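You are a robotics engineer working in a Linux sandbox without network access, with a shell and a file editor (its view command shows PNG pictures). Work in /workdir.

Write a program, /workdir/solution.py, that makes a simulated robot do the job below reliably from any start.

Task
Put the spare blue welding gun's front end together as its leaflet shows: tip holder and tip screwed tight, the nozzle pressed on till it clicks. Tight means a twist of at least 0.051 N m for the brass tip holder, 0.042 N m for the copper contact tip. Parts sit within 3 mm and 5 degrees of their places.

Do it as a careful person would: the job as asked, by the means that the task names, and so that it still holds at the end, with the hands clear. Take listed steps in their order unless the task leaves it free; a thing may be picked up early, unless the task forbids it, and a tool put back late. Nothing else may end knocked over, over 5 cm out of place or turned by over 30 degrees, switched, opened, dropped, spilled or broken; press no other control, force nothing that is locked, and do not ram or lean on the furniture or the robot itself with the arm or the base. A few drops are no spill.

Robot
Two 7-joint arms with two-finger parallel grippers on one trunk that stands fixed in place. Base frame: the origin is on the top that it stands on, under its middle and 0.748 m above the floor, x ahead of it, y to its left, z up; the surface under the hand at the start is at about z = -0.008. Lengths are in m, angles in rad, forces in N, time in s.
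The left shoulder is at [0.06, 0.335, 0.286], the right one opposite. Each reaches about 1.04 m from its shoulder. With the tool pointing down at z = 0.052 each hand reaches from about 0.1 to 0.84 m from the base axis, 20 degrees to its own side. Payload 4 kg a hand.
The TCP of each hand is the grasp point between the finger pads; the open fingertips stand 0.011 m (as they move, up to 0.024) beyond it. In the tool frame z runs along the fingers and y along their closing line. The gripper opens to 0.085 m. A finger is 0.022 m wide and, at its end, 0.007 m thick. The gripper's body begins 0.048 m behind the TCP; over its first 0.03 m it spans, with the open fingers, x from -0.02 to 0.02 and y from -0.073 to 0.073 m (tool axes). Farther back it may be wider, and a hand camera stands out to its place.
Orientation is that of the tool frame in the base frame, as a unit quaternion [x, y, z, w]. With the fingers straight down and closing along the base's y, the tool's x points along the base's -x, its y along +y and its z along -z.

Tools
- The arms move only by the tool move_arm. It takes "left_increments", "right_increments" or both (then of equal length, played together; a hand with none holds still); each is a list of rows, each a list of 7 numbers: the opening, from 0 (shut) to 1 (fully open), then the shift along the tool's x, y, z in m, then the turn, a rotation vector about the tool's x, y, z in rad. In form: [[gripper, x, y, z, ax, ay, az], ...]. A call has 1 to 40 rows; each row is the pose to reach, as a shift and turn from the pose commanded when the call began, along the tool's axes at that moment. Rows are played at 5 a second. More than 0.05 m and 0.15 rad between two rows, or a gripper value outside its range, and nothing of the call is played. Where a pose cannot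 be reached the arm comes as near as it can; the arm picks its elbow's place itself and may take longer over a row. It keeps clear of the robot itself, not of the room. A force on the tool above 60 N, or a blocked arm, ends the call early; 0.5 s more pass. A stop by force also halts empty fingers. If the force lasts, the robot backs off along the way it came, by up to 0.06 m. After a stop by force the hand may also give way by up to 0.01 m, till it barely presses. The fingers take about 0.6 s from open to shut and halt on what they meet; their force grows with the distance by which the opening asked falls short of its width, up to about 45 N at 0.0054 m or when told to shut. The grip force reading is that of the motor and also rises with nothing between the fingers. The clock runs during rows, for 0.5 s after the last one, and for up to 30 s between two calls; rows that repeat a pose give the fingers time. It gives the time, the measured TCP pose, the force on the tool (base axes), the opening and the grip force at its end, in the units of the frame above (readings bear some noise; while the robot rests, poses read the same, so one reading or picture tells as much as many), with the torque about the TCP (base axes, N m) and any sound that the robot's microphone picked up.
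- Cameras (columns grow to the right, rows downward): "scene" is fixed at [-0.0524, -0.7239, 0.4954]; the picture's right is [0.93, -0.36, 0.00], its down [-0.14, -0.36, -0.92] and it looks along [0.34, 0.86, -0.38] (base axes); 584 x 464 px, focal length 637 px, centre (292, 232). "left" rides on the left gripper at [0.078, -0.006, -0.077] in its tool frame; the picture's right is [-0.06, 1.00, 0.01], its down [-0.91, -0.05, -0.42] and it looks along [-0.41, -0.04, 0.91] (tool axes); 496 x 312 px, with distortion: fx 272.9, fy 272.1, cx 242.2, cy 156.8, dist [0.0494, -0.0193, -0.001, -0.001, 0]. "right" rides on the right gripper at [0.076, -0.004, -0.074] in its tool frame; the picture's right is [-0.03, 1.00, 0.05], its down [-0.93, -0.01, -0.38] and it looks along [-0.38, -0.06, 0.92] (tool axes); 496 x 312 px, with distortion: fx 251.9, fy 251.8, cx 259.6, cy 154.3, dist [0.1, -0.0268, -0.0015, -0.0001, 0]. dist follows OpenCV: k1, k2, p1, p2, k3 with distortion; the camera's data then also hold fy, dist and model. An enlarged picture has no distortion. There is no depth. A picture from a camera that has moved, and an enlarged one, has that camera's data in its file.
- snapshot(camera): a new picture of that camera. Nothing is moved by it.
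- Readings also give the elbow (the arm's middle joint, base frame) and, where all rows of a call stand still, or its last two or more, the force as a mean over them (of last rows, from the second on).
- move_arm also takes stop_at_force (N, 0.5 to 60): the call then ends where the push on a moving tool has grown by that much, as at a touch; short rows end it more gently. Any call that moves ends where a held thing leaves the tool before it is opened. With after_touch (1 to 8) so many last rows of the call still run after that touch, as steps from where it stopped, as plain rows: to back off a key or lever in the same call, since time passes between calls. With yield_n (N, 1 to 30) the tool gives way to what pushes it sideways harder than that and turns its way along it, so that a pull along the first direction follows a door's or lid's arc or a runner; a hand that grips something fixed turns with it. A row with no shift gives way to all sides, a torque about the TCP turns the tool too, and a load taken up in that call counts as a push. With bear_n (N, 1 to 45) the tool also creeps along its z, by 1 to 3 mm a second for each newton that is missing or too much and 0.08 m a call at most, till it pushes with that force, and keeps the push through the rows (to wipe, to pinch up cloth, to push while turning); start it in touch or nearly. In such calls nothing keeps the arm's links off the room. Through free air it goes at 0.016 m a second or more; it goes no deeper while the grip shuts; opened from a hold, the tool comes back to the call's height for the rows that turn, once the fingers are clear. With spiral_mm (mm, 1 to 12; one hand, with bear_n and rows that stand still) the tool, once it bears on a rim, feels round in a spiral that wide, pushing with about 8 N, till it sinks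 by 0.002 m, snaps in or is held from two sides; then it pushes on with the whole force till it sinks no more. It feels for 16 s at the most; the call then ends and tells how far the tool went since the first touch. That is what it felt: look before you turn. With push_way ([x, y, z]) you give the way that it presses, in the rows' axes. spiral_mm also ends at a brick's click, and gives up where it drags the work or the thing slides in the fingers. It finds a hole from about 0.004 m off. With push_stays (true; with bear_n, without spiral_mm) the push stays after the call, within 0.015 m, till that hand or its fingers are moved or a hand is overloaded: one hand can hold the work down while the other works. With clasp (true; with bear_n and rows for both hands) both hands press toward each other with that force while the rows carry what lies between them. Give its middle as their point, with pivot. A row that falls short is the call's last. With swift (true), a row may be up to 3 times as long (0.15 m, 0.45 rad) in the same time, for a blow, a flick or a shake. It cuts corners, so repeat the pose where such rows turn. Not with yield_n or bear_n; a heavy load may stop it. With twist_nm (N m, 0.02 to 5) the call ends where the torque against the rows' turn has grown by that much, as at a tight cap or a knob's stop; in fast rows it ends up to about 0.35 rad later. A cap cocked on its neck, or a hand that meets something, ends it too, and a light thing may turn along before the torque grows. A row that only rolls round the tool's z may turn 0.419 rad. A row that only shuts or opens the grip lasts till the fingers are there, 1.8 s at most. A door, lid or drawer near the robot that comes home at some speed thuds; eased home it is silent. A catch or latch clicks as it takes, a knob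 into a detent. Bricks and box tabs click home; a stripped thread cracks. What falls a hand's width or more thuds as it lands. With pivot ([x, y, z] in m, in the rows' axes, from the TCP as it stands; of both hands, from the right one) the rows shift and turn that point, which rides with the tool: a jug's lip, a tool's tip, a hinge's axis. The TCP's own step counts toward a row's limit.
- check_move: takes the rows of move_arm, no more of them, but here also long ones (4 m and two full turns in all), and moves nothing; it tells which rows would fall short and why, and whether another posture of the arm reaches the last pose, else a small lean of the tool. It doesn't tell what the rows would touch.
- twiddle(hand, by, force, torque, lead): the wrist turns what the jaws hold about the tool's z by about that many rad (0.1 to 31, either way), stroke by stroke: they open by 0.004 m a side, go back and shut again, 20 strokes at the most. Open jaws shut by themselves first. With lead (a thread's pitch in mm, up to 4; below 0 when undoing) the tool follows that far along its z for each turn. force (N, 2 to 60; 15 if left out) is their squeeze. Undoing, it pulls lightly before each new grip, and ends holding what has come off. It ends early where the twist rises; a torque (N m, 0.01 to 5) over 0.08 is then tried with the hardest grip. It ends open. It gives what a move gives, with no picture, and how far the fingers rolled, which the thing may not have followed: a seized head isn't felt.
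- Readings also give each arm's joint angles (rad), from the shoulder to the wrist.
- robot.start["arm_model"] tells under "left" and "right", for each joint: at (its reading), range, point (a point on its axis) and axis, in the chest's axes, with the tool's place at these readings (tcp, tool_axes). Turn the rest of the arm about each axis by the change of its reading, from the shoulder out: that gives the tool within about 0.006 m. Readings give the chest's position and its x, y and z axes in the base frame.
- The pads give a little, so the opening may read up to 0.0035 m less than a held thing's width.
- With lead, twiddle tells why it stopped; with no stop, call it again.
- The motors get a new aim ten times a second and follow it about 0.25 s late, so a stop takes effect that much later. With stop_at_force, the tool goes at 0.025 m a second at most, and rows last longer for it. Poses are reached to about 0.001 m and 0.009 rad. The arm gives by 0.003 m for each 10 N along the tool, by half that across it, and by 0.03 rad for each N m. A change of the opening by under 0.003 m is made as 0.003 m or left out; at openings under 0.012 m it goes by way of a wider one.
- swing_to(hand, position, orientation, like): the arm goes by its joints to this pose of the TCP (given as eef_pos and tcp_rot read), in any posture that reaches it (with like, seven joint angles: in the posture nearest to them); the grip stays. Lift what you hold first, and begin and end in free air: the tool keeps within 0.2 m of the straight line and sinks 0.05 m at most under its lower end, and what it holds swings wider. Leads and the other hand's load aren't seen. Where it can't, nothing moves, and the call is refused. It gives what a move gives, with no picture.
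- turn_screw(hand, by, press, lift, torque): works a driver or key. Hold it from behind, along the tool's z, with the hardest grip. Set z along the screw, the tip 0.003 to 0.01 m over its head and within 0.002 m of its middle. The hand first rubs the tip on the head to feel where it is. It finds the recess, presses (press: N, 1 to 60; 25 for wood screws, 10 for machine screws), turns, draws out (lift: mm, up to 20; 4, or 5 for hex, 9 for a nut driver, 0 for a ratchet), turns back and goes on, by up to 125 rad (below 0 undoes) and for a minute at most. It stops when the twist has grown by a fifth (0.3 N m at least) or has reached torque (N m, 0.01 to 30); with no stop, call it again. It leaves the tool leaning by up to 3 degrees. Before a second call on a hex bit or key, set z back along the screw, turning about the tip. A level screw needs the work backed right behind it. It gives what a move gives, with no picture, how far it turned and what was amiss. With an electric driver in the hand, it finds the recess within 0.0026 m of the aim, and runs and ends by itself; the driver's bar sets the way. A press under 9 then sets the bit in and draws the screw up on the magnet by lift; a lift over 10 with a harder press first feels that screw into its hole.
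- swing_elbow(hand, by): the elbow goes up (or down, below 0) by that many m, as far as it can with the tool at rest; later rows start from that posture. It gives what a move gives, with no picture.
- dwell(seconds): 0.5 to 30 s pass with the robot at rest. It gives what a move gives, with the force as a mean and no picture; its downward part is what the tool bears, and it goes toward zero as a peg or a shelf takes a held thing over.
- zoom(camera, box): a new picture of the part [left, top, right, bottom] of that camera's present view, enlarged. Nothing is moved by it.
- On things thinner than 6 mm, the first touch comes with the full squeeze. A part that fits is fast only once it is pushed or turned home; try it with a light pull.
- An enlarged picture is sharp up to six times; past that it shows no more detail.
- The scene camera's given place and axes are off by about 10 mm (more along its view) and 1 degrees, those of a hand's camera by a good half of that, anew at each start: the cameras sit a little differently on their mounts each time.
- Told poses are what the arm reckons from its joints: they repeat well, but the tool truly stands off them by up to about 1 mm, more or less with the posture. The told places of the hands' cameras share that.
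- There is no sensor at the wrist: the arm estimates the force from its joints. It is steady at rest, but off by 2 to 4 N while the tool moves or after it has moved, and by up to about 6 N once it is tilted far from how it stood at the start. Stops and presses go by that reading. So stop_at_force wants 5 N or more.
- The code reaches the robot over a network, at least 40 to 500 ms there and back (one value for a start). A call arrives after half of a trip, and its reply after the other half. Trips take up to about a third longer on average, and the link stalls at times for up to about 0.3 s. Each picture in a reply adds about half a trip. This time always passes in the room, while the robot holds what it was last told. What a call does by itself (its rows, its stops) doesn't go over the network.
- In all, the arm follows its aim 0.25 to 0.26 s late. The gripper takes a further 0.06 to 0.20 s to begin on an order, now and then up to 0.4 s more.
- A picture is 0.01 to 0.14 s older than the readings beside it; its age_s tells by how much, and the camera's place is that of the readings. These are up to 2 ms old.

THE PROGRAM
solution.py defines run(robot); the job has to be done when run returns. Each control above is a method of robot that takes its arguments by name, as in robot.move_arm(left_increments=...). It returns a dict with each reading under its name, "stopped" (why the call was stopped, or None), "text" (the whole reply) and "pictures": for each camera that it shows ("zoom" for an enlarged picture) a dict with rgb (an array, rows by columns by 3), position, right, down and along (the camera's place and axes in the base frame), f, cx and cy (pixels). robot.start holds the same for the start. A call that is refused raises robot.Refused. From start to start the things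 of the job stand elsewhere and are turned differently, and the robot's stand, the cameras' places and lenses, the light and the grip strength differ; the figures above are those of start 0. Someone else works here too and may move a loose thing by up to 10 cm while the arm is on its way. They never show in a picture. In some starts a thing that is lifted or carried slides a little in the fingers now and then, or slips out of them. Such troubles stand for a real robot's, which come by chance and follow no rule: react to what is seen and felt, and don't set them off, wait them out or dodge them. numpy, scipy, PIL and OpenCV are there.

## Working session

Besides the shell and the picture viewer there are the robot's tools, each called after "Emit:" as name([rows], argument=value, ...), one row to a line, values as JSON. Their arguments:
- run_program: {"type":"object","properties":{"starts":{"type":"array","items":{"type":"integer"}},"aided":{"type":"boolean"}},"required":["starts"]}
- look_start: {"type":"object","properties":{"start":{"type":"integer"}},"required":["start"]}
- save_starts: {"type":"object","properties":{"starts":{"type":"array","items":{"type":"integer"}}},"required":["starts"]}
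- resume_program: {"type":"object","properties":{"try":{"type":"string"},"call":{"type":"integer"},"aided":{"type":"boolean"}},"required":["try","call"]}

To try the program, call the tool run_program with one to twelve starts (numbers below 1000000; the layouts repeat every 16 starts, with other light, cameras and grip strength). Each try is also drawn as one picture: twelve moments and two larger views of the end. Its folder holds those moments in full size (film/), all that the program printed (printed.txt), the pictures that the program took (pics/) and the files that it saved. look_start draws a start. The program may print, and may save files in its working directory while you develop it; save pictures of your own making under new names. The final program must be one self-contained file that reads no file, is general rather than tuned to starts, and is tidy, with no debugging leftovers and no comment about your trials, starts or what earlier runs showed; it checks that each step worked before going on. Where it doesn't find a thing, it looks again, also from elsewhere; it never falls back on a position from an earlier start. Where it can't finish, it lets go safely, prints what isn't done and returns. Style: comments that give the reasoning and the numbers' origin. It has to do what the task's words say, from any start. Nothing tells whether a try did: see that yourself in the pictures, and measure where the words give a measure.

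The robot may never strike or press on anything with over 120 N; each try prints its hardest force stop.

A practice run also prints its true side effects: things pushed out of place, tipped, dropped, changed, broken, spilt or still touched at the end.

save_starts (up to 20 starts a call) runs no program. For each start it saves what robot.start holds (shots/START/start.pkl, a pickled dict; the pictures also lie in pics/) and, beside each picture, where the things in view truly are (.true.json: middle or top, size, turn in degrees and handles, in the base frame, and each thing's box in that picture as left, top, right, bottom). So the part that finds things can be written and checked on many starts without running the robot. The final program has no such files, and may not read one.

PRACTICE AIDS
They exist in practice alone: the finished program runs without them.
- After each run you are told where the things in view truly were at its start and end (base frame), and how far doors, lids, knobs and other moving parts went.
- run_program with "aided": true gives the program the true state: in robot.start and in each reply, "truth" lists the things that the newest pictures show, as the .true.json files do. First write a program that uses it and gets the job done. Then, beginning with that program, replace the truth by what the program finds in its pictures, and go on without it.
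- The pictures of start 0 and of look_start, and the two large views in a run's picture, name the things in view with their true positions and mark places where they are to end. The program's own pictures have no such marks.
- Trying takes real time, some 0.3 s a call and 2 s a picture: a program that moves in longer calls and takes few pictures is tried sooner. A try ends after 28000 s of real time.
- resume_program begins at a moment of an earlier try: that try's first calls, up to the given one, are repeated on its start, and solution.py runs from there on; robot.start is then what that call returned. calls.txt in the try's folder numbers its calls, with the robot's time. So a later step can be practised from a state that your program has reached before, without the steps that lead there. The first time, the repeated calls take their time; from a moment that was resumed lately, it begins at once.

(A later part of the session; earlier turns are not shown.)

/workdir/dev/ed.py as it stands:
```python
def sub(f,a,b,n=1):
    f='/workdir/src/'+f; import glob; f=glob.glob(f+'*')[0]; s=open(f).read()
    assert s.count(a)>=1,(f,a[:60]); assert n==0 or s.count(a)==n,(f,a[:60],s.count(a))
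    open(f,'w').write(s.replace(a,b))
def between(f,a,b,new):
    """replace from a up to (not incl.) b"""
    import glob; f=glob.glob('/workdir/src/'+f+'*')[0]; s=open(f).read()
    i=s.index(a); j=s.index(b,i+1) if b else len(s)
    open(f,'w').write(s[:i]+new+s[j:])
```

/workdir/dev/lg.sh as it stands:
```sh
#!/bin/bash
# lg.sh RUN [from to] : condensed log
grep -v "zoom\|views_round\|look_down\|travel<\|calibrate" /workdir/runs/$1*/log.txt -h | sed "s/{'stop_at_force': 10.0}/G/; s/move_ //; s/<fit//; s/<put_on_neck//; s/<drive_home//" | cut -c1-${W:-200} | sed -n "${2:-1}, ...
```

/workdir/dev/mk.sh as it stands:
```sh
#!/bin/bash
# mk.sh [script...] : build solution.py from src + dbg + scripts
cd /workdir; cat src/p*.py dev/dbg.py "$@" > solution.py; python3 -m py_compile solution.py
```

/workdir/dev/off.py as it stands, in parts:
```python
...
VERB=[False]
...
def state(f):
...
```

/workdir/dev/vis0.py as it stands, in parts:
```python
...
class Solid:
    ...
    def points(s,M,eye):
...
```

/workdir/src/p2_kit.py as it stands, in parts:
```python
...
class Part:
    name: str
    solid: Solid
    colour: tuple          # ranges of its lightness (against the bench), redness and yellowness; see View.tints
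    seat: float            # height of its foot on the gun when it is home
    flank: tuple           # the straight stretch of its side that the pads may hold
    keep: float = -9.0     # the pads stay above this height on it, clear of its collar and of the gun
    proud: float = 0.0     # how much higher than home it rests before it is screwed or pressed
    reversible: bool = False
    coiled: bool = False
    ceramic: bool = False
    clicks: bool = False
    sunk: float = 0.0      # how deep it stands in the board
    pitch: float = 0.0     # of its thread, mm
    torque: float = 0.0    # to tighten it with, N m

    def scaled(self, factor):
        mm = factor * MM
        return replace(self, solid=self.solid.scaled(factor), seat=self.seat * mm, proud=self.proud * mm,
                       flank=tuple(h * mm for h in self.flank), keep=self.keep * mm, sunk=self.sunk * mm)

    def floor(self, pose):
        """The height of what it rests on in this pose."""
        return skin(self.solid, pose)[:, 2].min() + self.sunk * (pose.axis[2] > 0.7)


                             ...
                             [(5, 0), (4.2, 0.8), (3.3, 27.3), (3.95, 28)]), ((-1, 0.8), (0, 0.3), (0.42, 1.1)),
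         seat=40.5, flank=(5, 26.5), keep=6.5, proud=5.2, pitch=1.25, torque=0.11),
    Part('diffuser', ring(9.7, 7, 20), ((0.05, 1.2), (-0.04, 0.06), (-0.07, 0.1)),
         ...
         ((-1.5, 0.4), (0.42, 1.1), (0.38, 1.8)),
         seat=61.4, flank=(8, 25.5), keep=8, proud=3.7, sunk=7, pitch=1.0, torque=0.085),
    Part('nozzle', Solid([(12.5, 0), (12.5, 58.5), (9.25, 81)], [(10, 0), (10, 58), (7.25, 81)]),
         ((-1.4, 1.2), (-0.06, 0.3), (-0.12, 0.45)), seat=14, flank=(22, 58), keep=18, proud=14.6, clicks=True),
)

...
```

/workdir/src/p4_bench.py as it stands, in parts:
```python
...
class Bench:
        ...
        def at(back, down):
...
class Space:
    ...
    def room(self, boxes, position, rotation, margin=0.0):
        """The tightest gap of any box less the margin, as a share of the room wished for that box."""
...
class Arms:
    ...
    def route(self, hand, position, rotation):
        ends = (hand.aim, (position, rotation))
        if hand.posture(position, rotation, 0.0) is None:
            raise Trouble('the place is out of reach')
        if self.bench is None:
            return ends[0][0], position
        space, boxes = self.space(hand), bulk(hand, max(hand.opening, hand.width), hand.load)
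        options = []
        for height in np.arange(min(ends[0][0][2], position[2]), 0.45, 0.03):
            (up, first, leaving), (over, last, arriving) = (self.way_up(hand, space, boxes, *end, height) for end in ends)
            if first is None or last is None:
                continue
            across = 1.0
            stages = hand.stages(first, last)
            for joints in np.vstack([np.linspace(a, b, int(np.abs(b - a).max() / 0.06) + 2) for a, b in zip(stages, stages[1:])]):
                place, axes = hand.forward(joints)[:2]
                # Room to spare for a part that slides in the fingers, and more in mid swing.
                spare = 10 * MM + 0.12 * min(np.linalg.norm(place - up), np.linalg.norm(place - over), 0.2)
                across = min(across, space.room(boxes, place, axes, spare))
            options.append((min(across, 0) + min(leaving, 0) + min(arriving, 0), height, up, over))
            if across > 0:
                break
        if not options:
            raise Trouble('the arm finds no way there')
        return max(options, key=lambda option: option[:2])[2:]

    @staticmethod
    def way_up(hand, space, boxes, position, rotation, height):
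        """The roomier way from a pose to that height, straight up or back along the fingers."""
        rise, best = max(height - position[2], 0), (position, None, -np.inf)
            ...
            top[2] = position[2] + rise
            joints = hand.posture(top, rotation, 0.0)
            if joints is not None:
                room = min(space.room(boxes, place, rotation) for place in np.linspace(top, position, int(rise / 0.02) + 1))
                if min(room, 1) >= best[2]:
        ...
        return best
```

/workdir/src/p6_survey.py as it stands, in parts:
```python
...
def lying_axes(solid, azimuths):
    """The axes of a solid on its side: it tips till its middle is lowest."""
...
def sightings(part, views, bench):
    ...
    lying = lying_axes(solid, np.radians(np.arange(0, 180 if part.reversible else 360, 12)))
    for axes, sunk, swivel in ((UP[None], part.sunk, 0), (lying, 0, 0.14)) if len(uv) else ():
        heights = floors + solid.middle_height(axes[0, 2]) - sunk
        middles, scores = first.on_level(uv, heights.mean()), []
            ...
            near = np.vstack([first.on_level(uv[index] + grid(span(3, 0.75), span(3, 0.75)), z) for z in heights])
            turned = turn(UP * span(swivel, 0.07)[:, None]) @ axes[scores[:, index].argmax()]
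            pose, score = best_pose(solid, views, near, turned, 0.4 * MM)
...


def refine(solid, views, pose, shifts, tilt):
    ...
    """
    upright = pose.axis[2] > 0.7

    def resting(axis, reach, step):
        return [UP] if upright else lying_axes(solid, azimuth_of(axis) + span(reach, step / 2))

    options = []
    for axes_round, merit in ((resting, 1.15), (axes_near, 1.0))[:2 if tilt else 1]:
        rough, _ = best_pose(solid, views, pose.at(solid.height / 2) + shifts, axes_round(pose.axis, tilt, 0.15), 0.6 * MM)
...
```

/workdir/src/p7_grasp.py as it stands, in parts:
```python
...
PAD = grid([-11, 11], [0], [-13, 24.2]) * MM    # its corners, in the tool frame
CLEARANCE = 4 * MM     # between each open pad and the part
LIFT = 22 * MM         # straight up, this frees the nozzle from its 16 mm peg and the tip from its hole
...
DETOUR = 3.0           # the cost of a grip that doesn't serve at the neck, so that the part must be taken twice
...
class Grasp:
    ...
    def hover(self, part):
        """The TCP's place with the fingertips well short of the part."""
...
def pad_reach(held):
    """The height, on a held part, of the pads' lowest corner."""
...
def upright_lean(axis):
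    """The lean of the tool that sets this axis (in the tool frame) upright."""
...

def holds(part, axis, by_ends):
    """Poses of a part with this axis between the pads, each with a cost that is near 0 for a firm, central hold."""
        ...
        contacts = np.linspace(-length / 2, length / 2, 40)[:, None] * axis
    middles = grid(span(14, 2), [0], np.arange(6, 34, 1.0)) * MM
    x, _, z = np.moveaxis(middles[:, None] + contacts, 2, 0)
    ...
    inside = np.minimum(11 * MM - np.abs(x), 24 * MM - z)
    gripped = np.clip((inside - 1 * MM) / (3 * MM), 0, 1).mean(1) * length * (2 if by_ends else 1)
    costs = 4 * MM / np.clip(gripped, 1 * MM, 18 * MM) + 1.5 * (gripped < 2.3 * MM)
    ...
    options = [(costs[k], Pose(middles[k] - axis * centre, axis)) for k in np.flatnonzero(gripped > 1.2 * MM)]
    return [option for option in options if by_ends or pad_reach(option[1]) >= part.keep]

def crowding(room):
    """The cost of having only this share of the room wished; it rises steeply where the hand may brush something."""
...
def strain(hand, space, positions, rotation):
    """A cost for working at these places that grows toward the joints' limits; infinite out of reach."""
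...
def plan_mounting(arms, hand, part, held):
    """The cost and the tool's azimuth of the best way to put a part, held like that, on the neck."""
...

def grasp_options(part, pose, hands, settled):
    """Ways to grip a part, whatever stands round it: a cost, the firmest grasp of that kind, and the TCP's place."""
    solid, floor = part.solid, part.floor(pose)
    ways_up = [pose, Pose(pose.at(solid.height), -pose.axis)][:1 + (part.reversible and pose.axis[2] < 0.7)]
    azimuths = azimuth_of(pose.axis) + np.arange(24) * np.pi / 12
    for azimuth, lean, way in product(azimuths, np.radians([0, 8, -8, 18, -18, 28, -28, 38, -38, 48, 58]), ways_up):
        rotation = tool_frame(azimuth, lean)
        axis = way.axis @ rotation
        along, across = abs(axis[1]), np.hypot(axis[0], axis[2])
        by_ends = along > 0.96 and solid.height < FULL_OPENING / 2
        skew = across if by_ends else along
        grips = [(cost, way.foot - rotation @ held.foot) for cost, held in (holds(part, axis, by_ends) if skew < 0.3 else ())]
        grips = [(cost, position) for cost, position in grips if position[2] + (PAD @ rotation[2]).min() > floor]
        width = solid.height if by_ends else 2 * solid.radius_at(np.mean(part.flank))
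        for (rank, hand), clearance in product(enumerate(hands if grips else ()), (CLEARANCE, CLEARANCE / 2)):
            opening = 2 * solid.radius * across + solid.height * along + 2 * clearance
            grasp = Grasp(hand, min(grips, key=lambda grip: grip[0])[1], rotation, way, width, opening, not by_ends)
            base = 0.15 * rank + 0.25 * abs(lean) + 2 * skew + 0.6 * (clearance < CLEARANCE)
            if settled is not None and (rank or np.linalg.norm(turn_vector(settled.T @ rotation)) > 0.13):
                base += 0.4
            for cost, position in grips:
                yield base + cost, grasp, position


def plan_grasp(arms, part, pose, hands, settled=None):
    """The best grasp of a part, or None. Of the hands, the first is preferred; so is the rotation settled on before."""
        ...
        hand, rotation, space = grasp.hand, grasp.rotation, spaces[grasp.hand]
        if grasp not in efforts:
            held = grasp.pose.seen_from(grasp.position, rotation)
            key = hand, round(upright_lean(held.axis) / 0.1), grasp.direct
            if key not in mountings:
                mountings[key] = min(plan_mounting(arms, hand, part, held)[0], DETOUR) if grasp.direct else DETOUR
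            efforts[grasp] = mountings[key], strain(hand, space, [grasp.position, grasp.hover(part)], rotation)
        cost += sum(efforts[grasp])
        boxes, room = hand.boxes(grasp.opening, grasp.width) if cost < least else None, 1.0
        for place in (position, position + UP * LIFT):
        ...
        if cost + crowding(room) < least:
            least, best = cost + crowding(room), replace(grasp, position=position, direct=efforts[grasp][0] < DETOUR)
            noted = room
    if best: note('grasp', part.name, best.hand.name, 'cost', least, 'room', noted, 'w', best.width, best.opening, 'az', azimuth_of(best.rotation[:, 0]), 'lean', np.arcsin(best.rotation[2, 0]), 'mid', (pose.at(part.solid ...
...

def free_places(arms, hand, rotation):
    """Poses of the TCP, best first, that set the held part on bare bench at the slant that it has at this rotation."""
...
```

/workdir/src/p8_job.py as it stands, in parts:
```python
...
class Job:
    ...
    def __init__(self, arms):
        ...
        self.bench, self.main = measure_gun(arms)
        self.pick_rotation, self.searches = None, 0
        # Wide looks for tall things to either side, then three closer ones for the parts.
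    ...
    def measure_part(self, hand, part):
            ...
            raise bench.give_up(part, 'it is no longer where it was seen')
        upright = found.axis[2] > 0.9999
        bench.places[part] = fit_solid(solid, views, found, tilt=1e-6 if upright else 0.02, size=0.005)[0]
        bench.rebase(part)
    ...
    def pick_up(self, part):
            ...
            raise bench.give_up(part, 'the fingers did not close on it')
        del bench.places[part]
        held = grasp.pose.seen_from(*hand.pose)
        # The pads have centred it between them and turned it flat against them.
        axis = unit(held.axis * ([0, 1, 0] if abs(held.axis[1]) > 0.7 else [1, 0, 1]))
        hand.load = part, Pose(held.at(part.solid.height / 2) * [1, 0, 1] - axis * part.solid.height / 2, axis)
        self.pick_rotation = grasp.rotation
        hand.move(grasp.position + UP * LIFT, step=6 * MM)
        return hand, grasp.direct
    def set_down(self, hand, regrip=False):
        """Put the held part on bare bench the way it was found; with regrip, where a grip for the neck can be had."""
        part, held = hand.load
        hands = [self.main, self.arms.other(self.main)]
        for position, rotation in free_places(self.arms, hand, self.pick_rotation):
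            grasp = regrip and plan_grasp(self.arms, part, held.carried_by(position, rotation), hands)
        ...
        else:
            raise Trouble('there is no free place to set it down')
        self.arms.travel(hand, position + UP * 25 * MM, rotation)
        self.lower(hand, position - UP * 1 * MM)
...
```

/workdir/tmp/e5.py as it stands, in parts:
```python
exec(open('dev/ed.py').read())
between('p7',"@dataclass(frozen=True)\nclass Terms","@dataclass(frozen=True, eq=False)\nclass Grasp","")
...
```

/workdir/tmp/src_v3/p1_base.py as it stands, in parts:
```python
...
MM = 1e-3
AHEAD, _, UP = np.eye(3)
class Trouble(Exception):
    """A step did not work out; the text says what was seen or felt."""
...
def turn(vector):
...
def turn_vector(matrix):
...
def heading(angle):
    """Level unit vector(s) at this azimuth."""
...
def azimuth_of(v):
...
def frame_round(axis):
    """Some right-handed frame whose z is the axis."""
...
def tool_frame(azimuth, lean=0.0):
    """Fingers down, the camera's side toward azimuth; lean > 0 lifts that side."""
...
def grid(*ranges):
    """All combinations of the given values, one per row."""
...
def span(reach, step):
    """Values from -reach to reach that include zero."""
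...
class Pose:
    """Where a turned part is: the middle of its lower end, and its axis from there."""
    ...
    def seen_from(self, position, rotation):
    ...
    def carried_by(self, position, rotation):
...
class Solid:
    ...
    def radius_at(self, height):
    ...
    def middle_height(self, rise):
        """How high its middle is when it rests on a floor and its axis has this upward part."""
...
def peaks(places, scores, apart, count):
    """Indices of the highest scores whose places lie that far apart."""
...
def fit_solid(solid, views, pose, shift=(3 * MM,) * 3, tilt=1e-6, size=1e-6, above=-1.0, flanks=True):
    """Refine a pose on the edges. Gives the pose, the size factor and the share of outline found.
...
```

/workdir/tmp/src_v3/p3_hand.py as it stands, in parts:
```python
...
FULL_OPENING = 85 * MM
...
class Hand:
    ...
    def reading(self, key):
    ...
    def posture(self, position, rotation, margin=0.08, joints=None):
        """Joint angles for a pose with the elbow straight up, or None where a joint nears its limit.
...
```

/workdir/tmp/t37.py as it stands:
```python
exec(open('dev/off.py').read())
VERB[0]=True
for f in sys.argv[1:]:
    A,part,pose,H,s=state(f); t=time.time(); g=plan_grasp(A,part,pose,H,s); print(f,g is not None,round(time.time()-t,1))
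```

```bash
cd /workdir && cat > tmp/e6.py <<'EOF'
exec(open('dev/ed.py').read())
# route: leaving end
sub('p4',"""        ends = (hand.aim, (position, rotation))
        if hand.posture(position, rotation, 0.0) is None:
            raise Trouble('the place is out of reach')
        if self.bench is None:
            return ends[0][0], position
""","""        ends = (*hand.aim, hand.reading('joint angles')), (position, rotation, None)
        if hand.posture(position, rotation, 0.0) is None:
            raise Trouble('the place is out of reach')
        if self.bench is None:
            return hand.aim[0], position
""")
sub('p4','''    def way_up(hand, space, boxes, position, rotation, height):
        """The roomier way from a pose to that height, straight up or back along the fingers."""''','''    def way_up(hand, space, boxes, position, rotation, present, height):
        """The roomier way from a pose to that height, straight up or back along the fingers.

        present: the joint angles, if the arm is in that pose now. Screwing may have left one of them at its limit.
        """''')
sub('p4',"joints = hand.posture(top, rotation, 0.0)\n","joints = hand.posture(top, rotation, 0.0 if present is None else -0.2, present)\n")
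# inverted parts
sub('p6',"""    for axes, sunk, swivel in ((UP[None], part.sunk, 0), (lying, 0, 0.14)) if len(uv) else ():
""","""    standing = np.array([UP] if part.reversible or part.sunk else [UP, -UP])
    for axes, sunk in ((standing, part.sunk), (lying, 0)) if len(uv) else ():
""")
sub('p6',"turned = turn(UP * span(swivel, 0.07)[:, None]) @ axes[scores[:, index].argmax()]","turned = axes if axes is standing else turn(UP * span(0.14, 0.07)[:, None]) @ axes[scores[:, index].argmax()]")
sub('p6',"""    upright = pose.axis[2] > 0.7

    def resting(axis, reach, step):
        return [UP] if upright else lying_axes(solid, azimuth_of(axis) + span(reach, step / 2))
""","""    def resting(axis, reach, step):
        if abs(pose.axis[2]) > 0.7:
            return [UP * np.sign(pose.axis[2])]
        return lying_axes(solid, azimuth_of(axis) + span(reach, step / 2))
""")
sub('p8',"""        upright = found.axis[2] > 0.9999
        bench.places[part] = fit_solid(solid, views, found, tilt=1e-6 if upright else 0.02, size=0.005)[0]""","""        standing = abs(found.axis[2]) > 0.9999
        bench.places[part] = fit_solid(solid, views, found, tilt=1e-6 if standing else 0.02, size=0.005)[0]""")
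# grips
sub('p2',"""    proud: float = 0.0 ""","""    widest: tuple = ()     # a stretch that the pads may hold in any way, just to move it
    proud: float = 0.0 """)
sub('p2',"keep=6.5, proud","keep=6.5, widest=(0, 3.5), proud")
sub('p2',"keep=8, proud","keep=8, widest=(7, 25.5), proud")
sub('p2',"((-1.4, 1.2), (-0.06, 0.3), (-0.12, 0.45)), seat=14, flank=(22, 58), keep=18, proud","((-1.4, 1.2), (-0.06, 0.3), (-0.12, 0.45)),\n         seat=14, flank=(22, 58), keep=18, widest=(0.5, 40), proud")
between('p7',"def holds","    middles = grid(span(14",'''def holds(part, axis, stretch):
    """Poses of a part with this axis in which the pads hold that stretch of its side, or else its ends.

    Each comes with a cost that is near 0 for a firm, central hold.
    """
    if stretch:
        length, centre = stretch[1] - stretch[0], np.mean(stretch)
        contacts = np.linspace(-length / 2, length / 2, 40)[:, None] * axis
    else:
        radius, centre = part.solid.outer[[0, -1], 0].min() - 0.5 * MM, part.solid.height / 2
        contacts, length = heading(np.arange(40) * np.pi / 20) @ frame_round(axis).T * radius, 2 * np.pi * radius
''')
sub('p7',".mean(1) * length * (2 if by_ends else 1)",".mean(1) * length")
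sub('p7',"if by_ends or pad_reach(option[1]) >= part.keep]","if stretch != part.flank or pad_reach(option[1]) >= part.keep]")
sub('p2',"flank=tuple(h * mm for h in self.flank), keep=self.keep * mm, sunk=self.sunk * mm)","flank=tuple(h * mm for h in self.flank), widest=tuple(h * mm for h in self.widest),\n                       keep=self.keep * mm, sunk=self.sunk * mm)")
sub('p7','''def holds(''','''def resting_lean(part, axis):
    """The tool's lean for setting down a part with this axis in the tool frame, and by how much it will tip when let go."""
    if abs(axis[1]) > 0.7:
        return 0.0, 0.0
    slant = np.arccos(lying_axes(part.solid, 0.0)[2])
    leans = (upright_lean(axis) + np.array([slant, -slant] + [0] * (not part.sunk)) + np.pi) % (2 * np.pi) - np.pi
    possible = np.clip(leans, LEANS.min(), LEANS.max())
    return min(zip(possible, np.abs(leans - possible)), key=lambda option: 0.1 * abs(option[0]) + option[1])


def holds(''')
sub('p7',"CLEARANCE = 4 * MM ","LEANS = np.radians([0, 8, -8, 18, -18, 28, -28, 38, -38, 48, 58])    # any more, and camera or wrist meet the bench\nCLEARANCE = 4 * MM ")
between('p7',"def grasp_options","def plan_grasp",'''def grasp_options(part, pose, hands, settled):
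    """Ways to grip a part, whatever stands round it: a cost, the firmest grasp of that kind, and the TCP's place."""
    solid, floor = part.solid, part.floor(pose)
    ways_up = [pose, Pose(pose.at(solid.height), -pose.axis)][:1 + (part.reversible and pose.axis[2] < 0.7)]
    azimuths = azimuth_of(pose.axis) + np.arange(24) * np.pi / 12
    for azimuth, lean, way, stretch in product(azimuths, LEANS, ways_up, {part.flank, part.widest, ()}):
        rotation = tool_frame(azimuth, lean)
        axis = way.axis @ rotation
        along, across = abs(axis[1]), np.hypot(axis[0], axis[2])
        skew, width = (along, 2 * solid.radius_at(np.mean(stretch))) if stretch else (across, solid.height)
        if skew > 0.3 or width > FULL_OPENING / 2:
            continue
        grips = [(cost, way.foot - rotation @ held.foot) for cost, held in holds(part, axis, stretch)]
        grips = [(cost, position) for cost, position in grips if position[2] + (PAD @ rotation[2]).min() > floor]
        direct = stretch == part.flank
        base = 0.25 * abs(lean) + 2 * skew + (0 if direct else DETOUR + 3 * resting_lean(part, axis)[1])
        for (rank, hand), clearance in product(enumerate(hands if grips else ()), (CLEARANCE, CLEARANCE / 2)):
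            opening = 2 * solid.radius * across + solid.height * along + 2 * clearance
            grasp = Grasp(hand, min(grips, key=lambda grip: grip[0])[1], rotation, way, width, opening, direct)
            anew = settled is not None and (rank or np.linalg.norm(turn_vector(settled.T @ rotation)) > 0.13)
            for cost, position in grips:
                yield base + 0.15 * rank + 0.6 * (clearance < CLEARANCE) + 0.4 * anew + cost, grasp, position


''')
between('p7',"        if grasp not in efforts:","        boxes, room = hand.boxes(grasp",'''        if grasp not in efforts:
            held = grasp.pose.seen_from(grasp.position, rotation)
            key = grasp.direct and (hand, round(upright_lean(held.axis) / 0.1))
            if key not in mountings:
                mountings[key] = min(plan_mounting(arms, hand, part, held)[0], DETOUR) if grasp.direct else 0
            efforts[grasp] = mountings[key], strain(hand, space, [grasp.position, grasp.hover(part)], rotation)
        cost += sum(efforts[grasp])
''')
sub('p7',"""            least, best = cost + crowding(room), replace(grasp, position=position, direct=efforts[grasp][0] < DETOUR)
""","""            least = cost + crowding(room)
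            best = replace(grasp, position=position, direct=grasp.direct and efforts[grasp][0] < DETOUR)
""")
between('p7',"def free_places",None,'''def free_places(arms, hand):
    """Poses of the TCP, best first, that set the held part on bare bench."""
    bench, (part, held) = arms.bench, hand.load
    space, boxes = arms.space(hand), hand.boxes(hand.width + 2.5 * CLEARANCE)
    # The hand grows wider toward the wrist, so the taller a thing is, the farther it has to be.
    reaches = space.radii + 0.5 * np.minimum(space.points[:, 2] - bench.level, 0.14)
    gaps = np.array([(np.linalg.norm(space.points[:, :2] - spot[:2], axis=1) - reaches).min() for spot in bench.seen])
    merits = np.minimum(gaps, 0.06) - 0.1 * np.linalg.norm(bench.seen - bench.middle, axis=1) - (bench.seen[:, 0] < 0.12)
    lean = resting_lean(part, held.axis)[0]
    for index, swivel in product(peaks(bench.seen, merits, 0.05, 8), np.radians([0, 45, -45, 90, -90, 135, -135, 180])):
        spot = bench.seen[index] + UP * bench.level
        rotation = tool_frame(azimuth_of(spot - hand.shoulder) + swivel, lean)
        middle = spot + UP * part.solid.middle_height((rotation @ held.axis)[2])
        position = middle - rotation @ held.at(part.solid.height / 2)
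        # Pads that reach lower than the part stop at the bench, and leave it that little way to settle.
        position[2] = max(position[2], bench.level + 1 * MM - (PAD @ rotation[2]).min())
        if (gaps[index] > 5 * MM + part.solid.height / 2 and space.room(boxes, position + UP * 5 * MM, rotation) > 0.8
                and strain(hand, space, [position, position + UP * 0.06], rotation) < 0.4):
            yield position, rotation
''')
sub('p8',"self.pick_rotation, self.searches = None, 0","self.searches = 0")
sub('p8',"        self.pick_rotation = grasp.rotation\n","")
sub('p8',"free_places(self.arms, hand, self.pick_rotation)","free_places(self.arms, hand)")
sub('p8',"on bare bench the way it was found; with","on bare bench; with")
EOF
python3 tmp/e6.py; python3 tmp/t37.py tmp/g026_start52.pkl tmp/g025_start59.pkl runs/026_start48/g09.pkl runs/026_start54/g0[1358].pkl; cat > tmp/t46.py <<'EOF'
exec(open('dev/off.py').read())
VERB[0]=True
A,part,pose,H,s=state('runs/026_start54/g08.pkl'); B=A.bench
for part,ax in [(B.loose[3],-UP),(B.loose[6],-UP),(B.loose[6],lying_axes(B.loose[6].solid,1.)),(B.loose[6],lying_axes(B.loose[6].solid,4.)),(B.loose[5],lying_axes(B.loose[5].solid,1.)),(B.loose[5],lying_axes(B.loose[5].solid,4.))]:
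    h=H[0]; h.load=(B.loose[0],Pose(np.array([0,0,.025]),-UP)); h.link.readings=dict(h.link.readings,left_width=.02,right_width=.02); p,R=next(free_places(A,h)); 
    mid=p*[1,1,0]+UP*(B.level+part.solid.middle_height(ax[2])); pose=Pose(mid-ax*part.solid.height/2,ax); print(part.name,ax,mid)
    for k in range(3):
        t=time.time(); g=plan_grasp(A,part,pose,H); print(round(time.time()-t,1))
        if g is None or g.direct: break
        h=g.hand; held=g.pose.seen_from(g.position,g.rotation); h.load=part,held; L=list(free_places(A,h)); print('places',len(L),resting_lean(part,held.axis))
        if not L: break
        pose=held.carried_by(*L[0]); print(pose)
EOF
python3 tmp/t46.py
```

```text
  # grasp tip holder right cost 4.5964 room 1.0 w 0.0187 0.0267 az -0.1293 lean 0.0 mid [11.9764 -0.     20.4494] False
tmp/g026_start52.pkl True 4.3
  # grasp tip holder left cost 1.1979 room 0.7771 w 0.0132 0.0276 az -0.5956 lean 0.1396 mid [11.8067  0.     20.0512] True
tmp/g025_start59.pkl True 2.1
  # grasp tip holder left cost 2.1529 room 0.6893 w 0.0125 0.0266 az 2.5768 lean -0.1396 mid [-3.7137  0.     21.0191] True
runs/026_start48/g09.pkl True 1.9
  # grasp heat shield right cost 1.1922 room 0.6991 w 0.0265 0.0345 az 1.8326 lean 0.3142 mid [-4. -0. 22.] True
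runs/026_start54/g01.pkl True 5.0
  # grasp insulator right cost 1.4321 room 0.8349 w 0.0186 0.0266 az 1.309 lean 0.0 mid [ 0.  0. 24.] True
runs/026_start54/g03.pkl True 4.8
  # grasp spring right cost 0.4412 room 1.0 w 0.0171 0.0251 az 1.0472 lean 0.0 mid [ 0.  0. 18.] True
runs/026_start54/g05.pkl True 0.6
  # grasp tip holder right cost 0.3109 room 1.0 w 0.0126 0.0266 az 0.712 lean 0.0 mid [-0.      0.     19.7168] True
runs/026_start54/g08.pkl True 1.1
tip holder [-0. -0. -1.] [0.38   0.3    0.0059]
  # grasp tip holder right cost 4.3547 room 1.0 w 0.0186 0.0266 az -1.0472 lean -0.4887 mid [ 5.6419  0.     28.6108] False
1.3
places 3 (np.float64(0.9517351565333385), np.float64(0.0))
Pose(foot=array([0.365 , 0.3473, 0.0059]), axis=array([-0.3644,  0.9221, -0.13  ]))
  # grasp tip holder left cost 1.6624 room 1.0 w 0.0126 0.0266 az -1.1945 lean 0.3142 mid [ 5.6879  0.     22.3138] True
2.3
nozzle [-0. -0. -1.] [0.38   0.3    0.0319]
  # grasp nozzle right cost 3.2538 room 1.0 w 0.0245 0.0325 az 1.0472 lean 0.0 mid [0.     0.     8.4905] False
5.2
places 3 (np.float64(1.0122909661567112), np.float64(0.5585053606381853))
Pose(foot=array([0.3724, 0.3287, 0.042 ]), axis=array([-0.3117,  0.7887, -0.5299]))
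  # grasp nozzle left cost 1.8339 room 1.0 w 0.0245 0.0494 az -1.4563 lean 0.6632 mid [-0.4767  0.1077 18.9575] True
2.4
nozzle [0.5403 0.8415 0.    ] [0.38   0.3    0.0044]
  # grasp nozzle left cost 0.9507 room 1.0 w 0.0245 0.0325 az -2.1416 lean 0.1396 mid [-0.4857 -0.     18.9317] True
2.6
nozzle [-0.6536 -0.7568  0.    ] [0.38   0.3    0.0044]
  # grasp nozzle right cost 0.7688 room 1.0 w 0.0245 0.0325 az 0.8584 lean 0.3142 mid [-0.4665 -0.     17.8484] True
2.5
contact tip [0.5403 0.8415 0.    ] [ 0.38    0.3    -0.0029]
  # grasp contact tip left cost 1.8998 room 0.9017 w 0.0098 0.0178 az -2.1416 lean 0.0 mid [ 5.2263 -0.     21.    ] True
1.1
contact tip [-0.6536 -0.7568  0.    ] [ 0.38    0.3    -0.0029]
  # grasp contact tip left cost 1.8861 room 0.9017 w 0.0098 0.0178 az 0.8584 lean 0.0 mid [ 5.2263 -0.     21.    ] True
1.1
```

```bash
cd /workdir && cat > tmp/e7.py <<'EOF'
exec(open('dev/ed.py').read())
sub('p7','''def holds(''','''def detour(part, axis):
    return DETOUR + 3 * resting_lean(part, axis)[1]


def holds(''')
sub('p7',"(0 if direct else DETOUR + 3 * resting_lean(part, axis)[1])","(0 if direct else detour(part, axis))")
sub('p7',"""                mountings[key] = min(plan_mounting(arms, hand, part, held)[0], DETOUR) if grasp.direct else 0
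""","""                mounting = plan_mounting(arms, hand, part, held)[0] if grasp.direct else 0
                mountings[key] = mounting if mounting < DETOUR else detour(part, held.axis)
""")
sub('p8',"self.searches = 0","self.last_grasp, self.searches = None, 0")
sub('p8',"""        del bench.places[part]
        held = grasp""","""        del bench.places[part]
        self.last_grasp = grasp
        held = grasp""")
sub('p8',"""            raise Trouble('there is no free place to set it down')
""","""            position, rotation = self.last_grasp.position, self.last_grasp.rotation
""")
EOF
python3 tmp/e7.py; dev/mk.sh; python3 tmp/t46.py | head -14
```

```text
tip holder [-0. -0. -1.] [0.38   0.3    0.0059]
  # grasp tip holder right cost 4.3547 room 1.0 w 0.0186 0.0266 az -1.0472 lean -0.4887 mid [ 5.6419  0.     28.6108] False
1.4
places 3 (np.float64(0.9517351565333385), np.float64(0.0))
Pose(foot=array([0.365 , 0.3473, 0.0059]), axis=array([-0.3644,  0.9221, -0.13  ]))
  # grasp tip holder left cost 1.6624 room 1.0 w 0.0126 0.0266 az -1.1945 lean 0.3142 mid [ 5.6879  0.     22.3138] True
2.4
nozzle [-0. -0. -1.] [0.38   0.3    0.0319]
  # grasp nozzle right cost 3.4613 room 1.0 w 0.0245 0.0325 az -1.0472 lean -0.6632 mid [12.2305 -0.     32.6544] False
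5.7
places 3 (np.float64(0.9075712110370517), np.float64(0.0))
Pose(foot=array([0.3746, 0.323 , 0.0063]), axis=array([-0.3675,  0.93  ,  0.    ]))
  # grasp nozzle left cost 1.2392 room 1.0 w 0.0245 0.0325 az -1.1945 lean 0.1396 mid [-0.4857 -0.     18.9317] True
2.9
```

Emit:
run_program(starts=[48,51,52,53,58,59], aided=true)

```text
start 48: the program ran to its end; ended at 972 s after 442 calls; force stops 0; side effects: none; picture: runs/027_start48/film.png
truly, at the start (base frame, m): black heat shield middle [0.387, -0.037, 0.013], turned 73.0 degrees; red insulator middle [0.224, -0.095, -0.002], turned 117.0 degrees; nozzle spring middle [0.193, -0.014, -0.001], turned 146.0 degrees; white gas diffuser middle [0.433, -0.125, 0.002], turned -10.0 degrees; brass tip holder middle [0.303, -0.12, 0.014], turned 37.0 degrees; copper contact tip middle [0.327, -0.152, 0.014], turned -84.0 degrees; gas nozzle middle [0.372, -0.098, 0.046], turned 149.0 degrees; welding gun leaflet middle [0.586, 0.111, 0.135], turned -83.0 degrees; long steel rib middle [0.376, -0.325, 0.024], turned -84.0 degrees; long steel rib middle [0.341, -0.329, 0.024], turned -84.0 degrees; long steel rib middle [0.305, -0.333, 0.024], turned -84.0 degrees; long steel rib middle [0.269, -0.337, 0.024], turned -84.0 degrees; black leg insert middle [0.472, -0.185, 0.002], turned -117.0 degrees; black leg insert middle [0.511, -0.266, 0.002], turned -54.0 degrees; hand guard middle [0.313, 0.289, -0.002], turned -85.0 degrees; black leg insert middle [0.461, -0.343, 0.002], turned -83.0 degrees
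truly, at the end (base frame, m): black heat shield middle [0.278, 0.034, 0.112], turned 140.0 degrees; white gas diffuser middle [0.279, 0.034, 0.159], turned 82.0 degrees; brass tip holder middle [0.279, 0.034, 0.159], turned 10.0 degrees; copper contact tip middle [0.279, 0.034, 0.181], turned -11.0 degrees; gas nozzle middle [0.279, 0.033, 0.159], turned 152.0 degrees; rusty dumbbell disc middle [0.219, 0.597, 0.008], turned -129.0 degrees; slotted steel plate middle [0.349, -0.621, -0.005], turned -82.0 degrees; dumbbell grip middle [0.269, 0.43, 0.048], turned -44.0 degrees
heat shield: in place
insulator: in place
spring: the fingers did not close on it
spring: in place
tip holder: in this grip it cannot be brought to the neck
tip holder: in place
diffuser: in place
contact tip: in place
nozzle: in place
cpu 76 pics 136

start 51: the program ran to its end; ended at 1124 s after 433 calls; force stops 0; side effects: none; picture: runs/027_start51/film.png
truly, at the start (base frame, m): black heat shield middle [0.366, -0.359, 0.015], turned -103.0 degrees; red insulator middle [0.385, -0.199, -0.001], turned -134.0 degrees; nozzle spring middle [0.191, -0.359, 0.0], turned -120.0 degrees; white gas diffuser middle [0.332, -0.194, 0.002], turned -112.0 degrees; brass tip holder middle [0.317, -0.315, 0.022], turned 140.0 degrees; copper contact tip middle [0.309, -0.352, 0.016], turned -86.0 degrees; gas nozzle middle [0.358, -0.296, 0.05], turned 101.0 degrees; welding gun leaflet middle [0.579, -0.183, 0.133], turned -94.0 degrees; long steel rib middle [0.354, -0.529, 0.025], turned -86.0 degrees; long steel rib middle [0.318, -0.531, 0.025], turned -86.0 degrees; long steel rib middle [0.282, -0.534, 0.025], turned -86.0 degrees; black leg insert middle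 [0.428, -0.49, 0.003], turned -86.0 degrees; long steel rib middle [0.247, -0.536, 0.025], turned -86.0 degrees; hand guard middle [0.279, 0.058, -0.001], turned -40.0 degrees; black leg insert middle [0.433, -0.562, 0.003], turned -86.0 degrees; black leg insert middle [0.423, -0.418, 0.003], turned -86.0 degrees
truly, at the end (base frame, m): black heat shield middle [0.272, -0.17, 0.121], turned -95.0 degrees; copper contact tip middle [0.272, -0.17, 0.195], turned -63.0 degrees; gas nozzle middle [0.272, -0.17, 0.172], turned 105.0 degrees; long steel rib middle [0.247, -0.536, 0.025], turned -86.0 degrees; long steel rib middle [0.282, -0.534, 0.025], turned -86.0 degrees; long steel rib middle [0.318, -0.531, 0.025], turned -86.0 degrees; long steel rib middle [0.354, -0.529, 0.025], turned -86.0 degrees; long rib comb middle [0.3, -0.532, 0.005], turned -86.0 degrees
heat shield: in place
insulator: in place
spring: in place
tip holder: in place
diffuser: in place
contact tip: in place
nozzle: in place
cpu 127 pics 134

start 52: the program ran to its end; ended at 1022 s after 443 calls; force stops 0; side effects: none; picture: runs/027_start52/film.png
truly, at the start (base frame, m): black heat shield middle [0.121, -0.01, 0.005], turned -160.0 degrees; red insulator middle [0.141, 0.055, 0.004], turned -94.0 degrees; nozzle spring middle [0.346, 0.014, 0.018], turned -98.0 degrees; white gas diffuser middle [0.1, -0.089, 0.008], turned 90.0 degrees; brass tip holder middle [0.294, -0.027, 0.019], turned 88.0 degrees; copper contact tip middle [0.327, -0.086, 0.02], turned -65.0 degrees; gas nozzle middle [0.36, -0.043, 0.051], turned 122.0 degrees; welding gun leaflet middle [0.543, -0.005, 0.138], turned -93.0 degrees; black leg insert middle [0.338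, -0.168, 0.007], turned -103.0 degrees; black leg insert middle [0.375, -0.277, 0.007], turned -71.0 degrees; gun parts board middle [0.306, -0.041, 0.013], turned -65.0 degrees; black leg insert middle [0.386, -0.346, 0.007], turned -66.0 degrees; hand guard middle [0.262, 0.31, 0.003], turned -93.0 degrees; long steel rib middle [0.247, -0.318, 0.026], turned -89.0 degrees; thick brass washer middle [0.193, 0.274, 0.002], turned -93.0 degrees; long steel rib middle [0.215, -0.319, 0.026], turned -89.0 degrees
truly, at the end (base frame, m): black heat shield middle [0.232, 0.058, 0.118], turned -81.0 degrees; nozzle spring middle [0.232, 0.058, 0.143], turned -145.0 degrees; white gas diffuser middle [0.232, 0.058, 0.164], turned 122.0 degrees; copper contact tip middle [0.232, 0.058, 0.187], turned 73.0 degrees; gas nozzle middle [0.232, 0.059, 0.165], turned 139.0 degrees; slotted steel plate middle [0.229, -0.611, 0.001], turned -92.0 degrees; welding table leaflet middle [0.511, -0.613, 0.138], turned -93.0 degrees
heat shield: in place
insulator: it is no longer where it was seen
insulator: in place
spring: in place
tip holder: in place
diffuser: in place
contact tip: in place
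nozzle: in place
cpu 88 pics 138

start 53: the program ran to its end; ended at 1231 s after 712 calls; force stops 0; side effects: none; picture: runs/027_start53/film.png
truly, at the start (base frame, m): black heat shield middle [0.256, 0.236, -0.001], turned -76.0 degrees; red insulator middle [0.154, 0.238, -0.002], turned -42.0 degrees; nozzle spring middle [0.107, 0.036, -0.002], turned -113.0 degrees; white gas diffuser middle [0.345, 0.042, 0.002], turned 35.0 degrees; brass tip holder middle [0.236, 0.124, 0.013], turned 33.0 degrees; copper contact tip middle [0.235, 0.051, 0.014], turned -89.0 degrees; gas nozzle middle [0.285, 0.103, 0.047], turned 9.0 degrees; black leg insert middle [0.411, 0.012, 0.001], turned -33.0 degrees; black leg insert middle [0.42, -0.078, 0.001], turned -71.0 degrees; long steel rib middle [0.288, -0.127, 0.022], turned -86.0 degrees; long steel rib middle [0.254, -0.129, 0.022], turned -86.0 degrees; gun parts board middle [0.234, 0.102, 0.007], turned -89.0 degrees; black leg insert middle [0.427, -0.149, 0.001], turned -67.0 degrees; long steel rib middle [0.219, -0.132, 0.022], turned -86.0 degrees; long rib comb middle [0.237, -0.13, 0.004], turned -86.0 degrees; long steel rib middle [0.185, -0.134, 0.022], turned -86.0 degrees
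truly, at the end (base frame, m): black heat shield middle [0.204, 0.234, 0.115], turned -127.0 degrees; red insulator middle [0.105, 0.293, 0.001], turned 172.0 degrees; nozzle spring middle [0.107, 0.036, -0.002], turned -113.0 degrees; brass tip holder middle [0.236, 0.124, 0.013], turned 33.0 degrees; copper contact tip middle [0.235, 0.051, 0.014], turned -89.0 degrees; gas nozzle middle [0.285, 0.103, 0.047], turned 9.0 degrees; dumbbell leaflet middle [0.463, 0.794, 0.124], turned -73.0 degrees; hand guard middle [0.223, 0.566, -0.003], turned -65.0 degrees
heat shield: in place
insulator: it slipped out of the fingers
insulator: there is no room for the fingers round it
insulator: there is no room for the fingers round it
insulator: it is nowhere to be seen
insulator: there is no room for the fingers round it
insulator: there is no room for the fingers round it
insulator: it is nowhere to be seen
insulator: there is no room for the fingers round it
insulator: there is no room for the fingers round it
insulator: something is in the way of the fingers
insulator: it is nowhere to be seen
insulator: there is no room for the fingers round it
Stopped: the insulator could not be fitted. Not done: insulator, spring, tip holder, diffuser, contact tip, nozzle.
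cpu 309 pics 303

start 58: the program ran to its end; ended at 869 s after 403 calls; force stops 0; side effects: none; picture: runs/027_start58/film.png
truly, at the start (base frame, m): red insulator middle [0.309, 0.272, 0.0], turned -8.0 degrees; nozzle spring middle [0.181, 0.213, 0.001], turned -107.0 degrees; white gas diffuser middle [0.297, 0.318, 0.004], turned -83.0 degrees; brass tip holder middle [0.285, 0.139, 0.021], turned 139.0 degrees; copper contact tip middle [0.294, 0.114, 0.016], turned -87.0 degrees; gas nozzle middle [0.323, 0.147, 0.045], turned -29.0 degrees; long steel rib middle [0.342, -0.057, 0.026], turned -84.0 degrees; long steel rib middle [0.308, -0.061, 0.026], turned -84.0 degrees; black leg insert middle [0.412, -0.023, 0.005], turned -73.0 degrees; long steel rib middle [0.273, -0.065, 0.026], turned -84.0 degrees; black leg insert middle [0.408, 0.057, 0.005], turned -84.0 degrees; long steel rib middle [0.238, -0.069, 0.026], turned -84.0 degrees; long rib comb middle [0.29, -0.063, 0.007], turned -84.0 degrees; black leg insert middle [0.476, -0.079, 0.005], turned -105.0 degrees; black leg insert middle [0.46, -0.15, 0.005], turned -62.0 degrees; gun parts board middle [0.291, 0.16, 0.009], turned -87.0 degrees
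truly, at the end (base frame, m): black heat shield middle [0.244, 0.306, 0.108], turned -31.0 degrees; red insulator middle [0.244, 0.306, 0.12], turned 97.0 degrees; white gas diffuser middle [0.244, 0.306, 0.152], turned -153.0 degrees; brass tip holder middle [0.244, 0.306, 0.152], turned -149.0 degrees; copper contact tip middle [0.244, 0.306, 0.173], turned -39.0 degrees; gas nozzle middle [0.244, 0.307, 0.152], turned -18.0 degrees; dumbbell grip middle [0.252, 0.723, 0.05], turned -90.0 degrees; hand guard middle [0.285, 0.634, 0.001], turned -131.0 degrees; timing sprocket middle [0.113, 0.584, 0.007], turned -54.0 degrees; timing sprocket middle [0.081, 0.687, 0.007], turned -60.0 degrees; hand guard middle [0.261, 0.534, 0.001], turned -44.0 degrees
heat shield: in place
insulator: in place
spring: in place
tip holder: in place
diffuser: in place
contact tip: in place
nozzle: in place
cpu 83 pics 125

start 59: the program ran to its end; ended at 1092 s after 427 calls; force stops 0; side effects: none; picture: runs/027_start59/film.png
truly, at the start (base frame, m): black heat shield middle [0.233, -0.01, -0.002], turned -10.0 degrees; red insulator middle [0.23, 0.038, -0.003], turned -104.0 degrees; nozzle spring middle [0.377, -0.189, -0.002], turned -6.0 degrees; white gas diffuser middle [0.197, -0.174, 0.001], turned -104.0 degrees; brass tip holder middle [0.333, -0.114, 0.013], turned -127.0 degrees; copper contact tip middle [0.318, -0.134, 0.014], turned -94.0 degrees; gas nozzle middle [0.372, -0.085, 0.047], turned -128.0 degrees; long steel rib middle [0.339, -0.316, 0.022], turned -94.0 degrees; black leg insert middle [0.423, -0.215, 0.0], turned -94.0 degrees; black leg insert middle [0.418, -0.286, 0.0], turned -94.0 degrees; long steel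 rib middle [0.304, -0.313, 0.022], turned -94.0 degrees; long steel rib middle [0.269, -0.311, 0.022], turned -94.0 degrees; black leg insert middle [0.423, -0.367, 0.0], turned -93.0 degrees; long steel rib middle [0.233, -0.309, 0.022], turned -94.0 degrees; long rib comb middle [0.286, -0.312, 0.003], turned -94.0 degrees; gun parts board middle [0.321, -0.082, 0.006], turned -94.0 degrees
truly, at the end (base frame, m): black heat shield middle [0.304, 0.052, 0.117], turned 66.0 degrees; nozzle spring middle [0.304, 0.052, 0.144], turned 9.0 degrees; white gas diffuser middle [0.305, 0.052, 0.166], turned -115.0 degrees; brass tip holder middle [0.304, 0.052, 0.166], turned -28.0 degrees; copper contact tip middle [0.304, 0.052, 0.189], turned 91.0 degrees; gas nozzle middle [0.305, 0.052, 0.166], turned -118.0 degrees; rusty dumbbell disc middle [0.275, 0.624, 0.006], turned -45.0 degrees; slotted steel plate middle [0.253, -0.601, -0.006], turned -99.0 degrees
heat shield: in place
insulator: in place
spring: in place
tip holder: in place
diffuser: in place
contact tip: in place
nozzle: in place
cpu 105 pics 131
```

```bash
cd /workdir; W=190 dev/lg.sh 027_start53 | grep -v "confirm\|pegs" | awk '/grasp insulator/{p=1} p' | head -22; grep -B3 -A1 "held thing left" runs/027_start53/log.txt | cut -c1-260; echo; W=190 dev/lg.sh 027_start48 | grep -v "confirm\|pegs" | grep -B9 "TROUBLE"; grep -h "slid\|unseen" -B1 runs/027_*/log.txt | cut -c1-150
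```

```text
  # grasp insulator right cost 5.4949 room 0.162 w 0.0193 0.0233 az 1.0472 lean 0.4887 mid [ 0. -0. 24.] True
  # plan 3 True 8.5584
  # measure insulator 0.6262 [-0.4 -0.6  0.9] [0. 0. 1.] gap [-0.7  0.6  0.6] tilt 0
  # fitted gap [-0.6  0.6  3.1] tilt 0
  # grasp insulator right cost 4.6646 room 0.2277 w 0.0193 0.0233 az 1.0513 lean 0.3142 mid [ 4.  0. 24.] True
  # plan 4 True 8.3087
165 329.7 r pick_up  [140.0, 215.2, 69.9] F [-0.4, 1.1, -0.2] w 23.5  
166 333.1 r pick_up G [147.4, 228.8, 23.0] F [-0.1, 1.3, 0.2] w 23.5  
167 335.4 r pick_up  [147.4, 229.1, 23.2] F [0.0, 1.7, 2.8] w 18.5  
168 337.2 r pick_up  [148.1, 228.9, 45.2] F [-0.9, -0.1, 0.8] w 18.5  
  # TROUBLE insulator it slipped out of the fingers
173 347.6 r find_on_neck  [204.1, 234.6, 211.0] F [-0.2, 0.1, 0.2] w 49.6  
  # on neck insulator 0.0578 -0.1398 excess 3.8 [0. 0. 1.] gap [ 98.8 -59.2 132.3] tilt 90
  # plan 5 False 9.1977
  # TROUBLE insulator there is no room for the fingers round it
  # plan 6 False 9.9265
  # TROUBLE insulator there is no room for the fingers round it
  # TROUBLE insulator it is nowhere to be seen
  # plan 7 False 11.081
  # TROUBLE insulator there is no room for the fingers round it
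  # plan 8 False 10.3528
  # TROUBLE insulator there is no room for the fingers round it
166 333.1 move_ r pick_up<fit {'stop_at_force': 10.0} [147.4, 228.8, 23.0] F [-0.1, 1.3, 0.2] w 23.5  
167 335.4 move_ r pick_up<fit  [147.4, 229.1, 23.2] F [0.0, 1.7, 2.8] w 18.5  
168 337.2 move_ r pick_up<fit  [148.1, 228.9, 45.2] F [-0.9, -0.1, 0.8] w 18.5  
169 339.4 move_ r travel<put_on_neck  [147.7, 228.9, 189.4] F [-0.2, 1.7, -0.2] w 14.8 stopped in row 7 (right hand): the held thing left the tool; the commanded  {'heard': 'thud'}
  # TROUBLE insulator it slipped out of the fingers

  # measure spring 0.4628 [ 1.   1.  -0.9] [0. 0. 1.] gap [-0.7 -0.1 -0.6] tilt 0
  # fitted gap [-0.6 -0.  -0.3] tilt 0
  # grasp spring left cost 0.6181 room 0.8841 w 0.0171 0.0251 az -0.9254 lean 0.0 mid [ 0.  0. 20.] True
  # plan 6 True 0.6412
180 285.2 l pick_up  [192.7, -14.1, 68.4] F [1.0, 0.3, -0.6] w 25.2  
181 288.5 l pick_up G [192.1, -13.9, 18.4] F [-0.8, -2.0, -0.3] w 25.2  
182 290.6 l pick_up  [192.1, -13.9, 18.4] F [-0.9, -1.9, -0.3] w 13.3  
183 292.5 l pick_up  [192.1, -13.9, 18.4] F [-0.8, -2.0, -0.3] w 25.2  
184 294.0 l pick_up  [192.4, -14.0, 68.4] F [0.4, -0.6, -1.3] w 25.2  
  # TROUBLE spring the fingers did not close on it
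--
  # plan 9 True 1.8734
  # measure tip holder 0.5107 [0.4 1.6 0.9] [-0.8409  0.5253 -0.13  ] gap [-1.8  0.3 -1.2] tilt 97
  # fitted gap [-2.2  0.3 -0.7] tilt 97
  # grasp tip holder left cost 1.723 room 0.8441 w 0.0126 0.0267 az 2.5825 lean -0.1396 mid [-7.7207 -0.     21.0382] True
  # plan 10 True 1.9067
253 411.0 l pick_up  [285.6, -110.0, 82.7] F [-0.6, -0.8, 0.3] w 26.5  
254 414.1 l pick_up G [292.2, -114.4, 33.3] F [0.5, -0.3, 1.4] w 26.5  
255 416.1 l pick_up  [292.2, -114.4, 33.4] F [0.4, -0.3, 1.3] w 12.9  
256 417.8 l pick_up  [291.9, -114.0, 55.0] F [0.7, 0.0, -0.1] w 12.9  
  # TROUBLE tip holder in this grip it cannot be brought to the neck
  # hold diffuser [ 0.1334 -0.     -2.7179] 0.0056 toolgap [0.3 1.  2.2] tilt 1
  # slid toolgap [ 0.5  1.  -0.6] tilt 1
```

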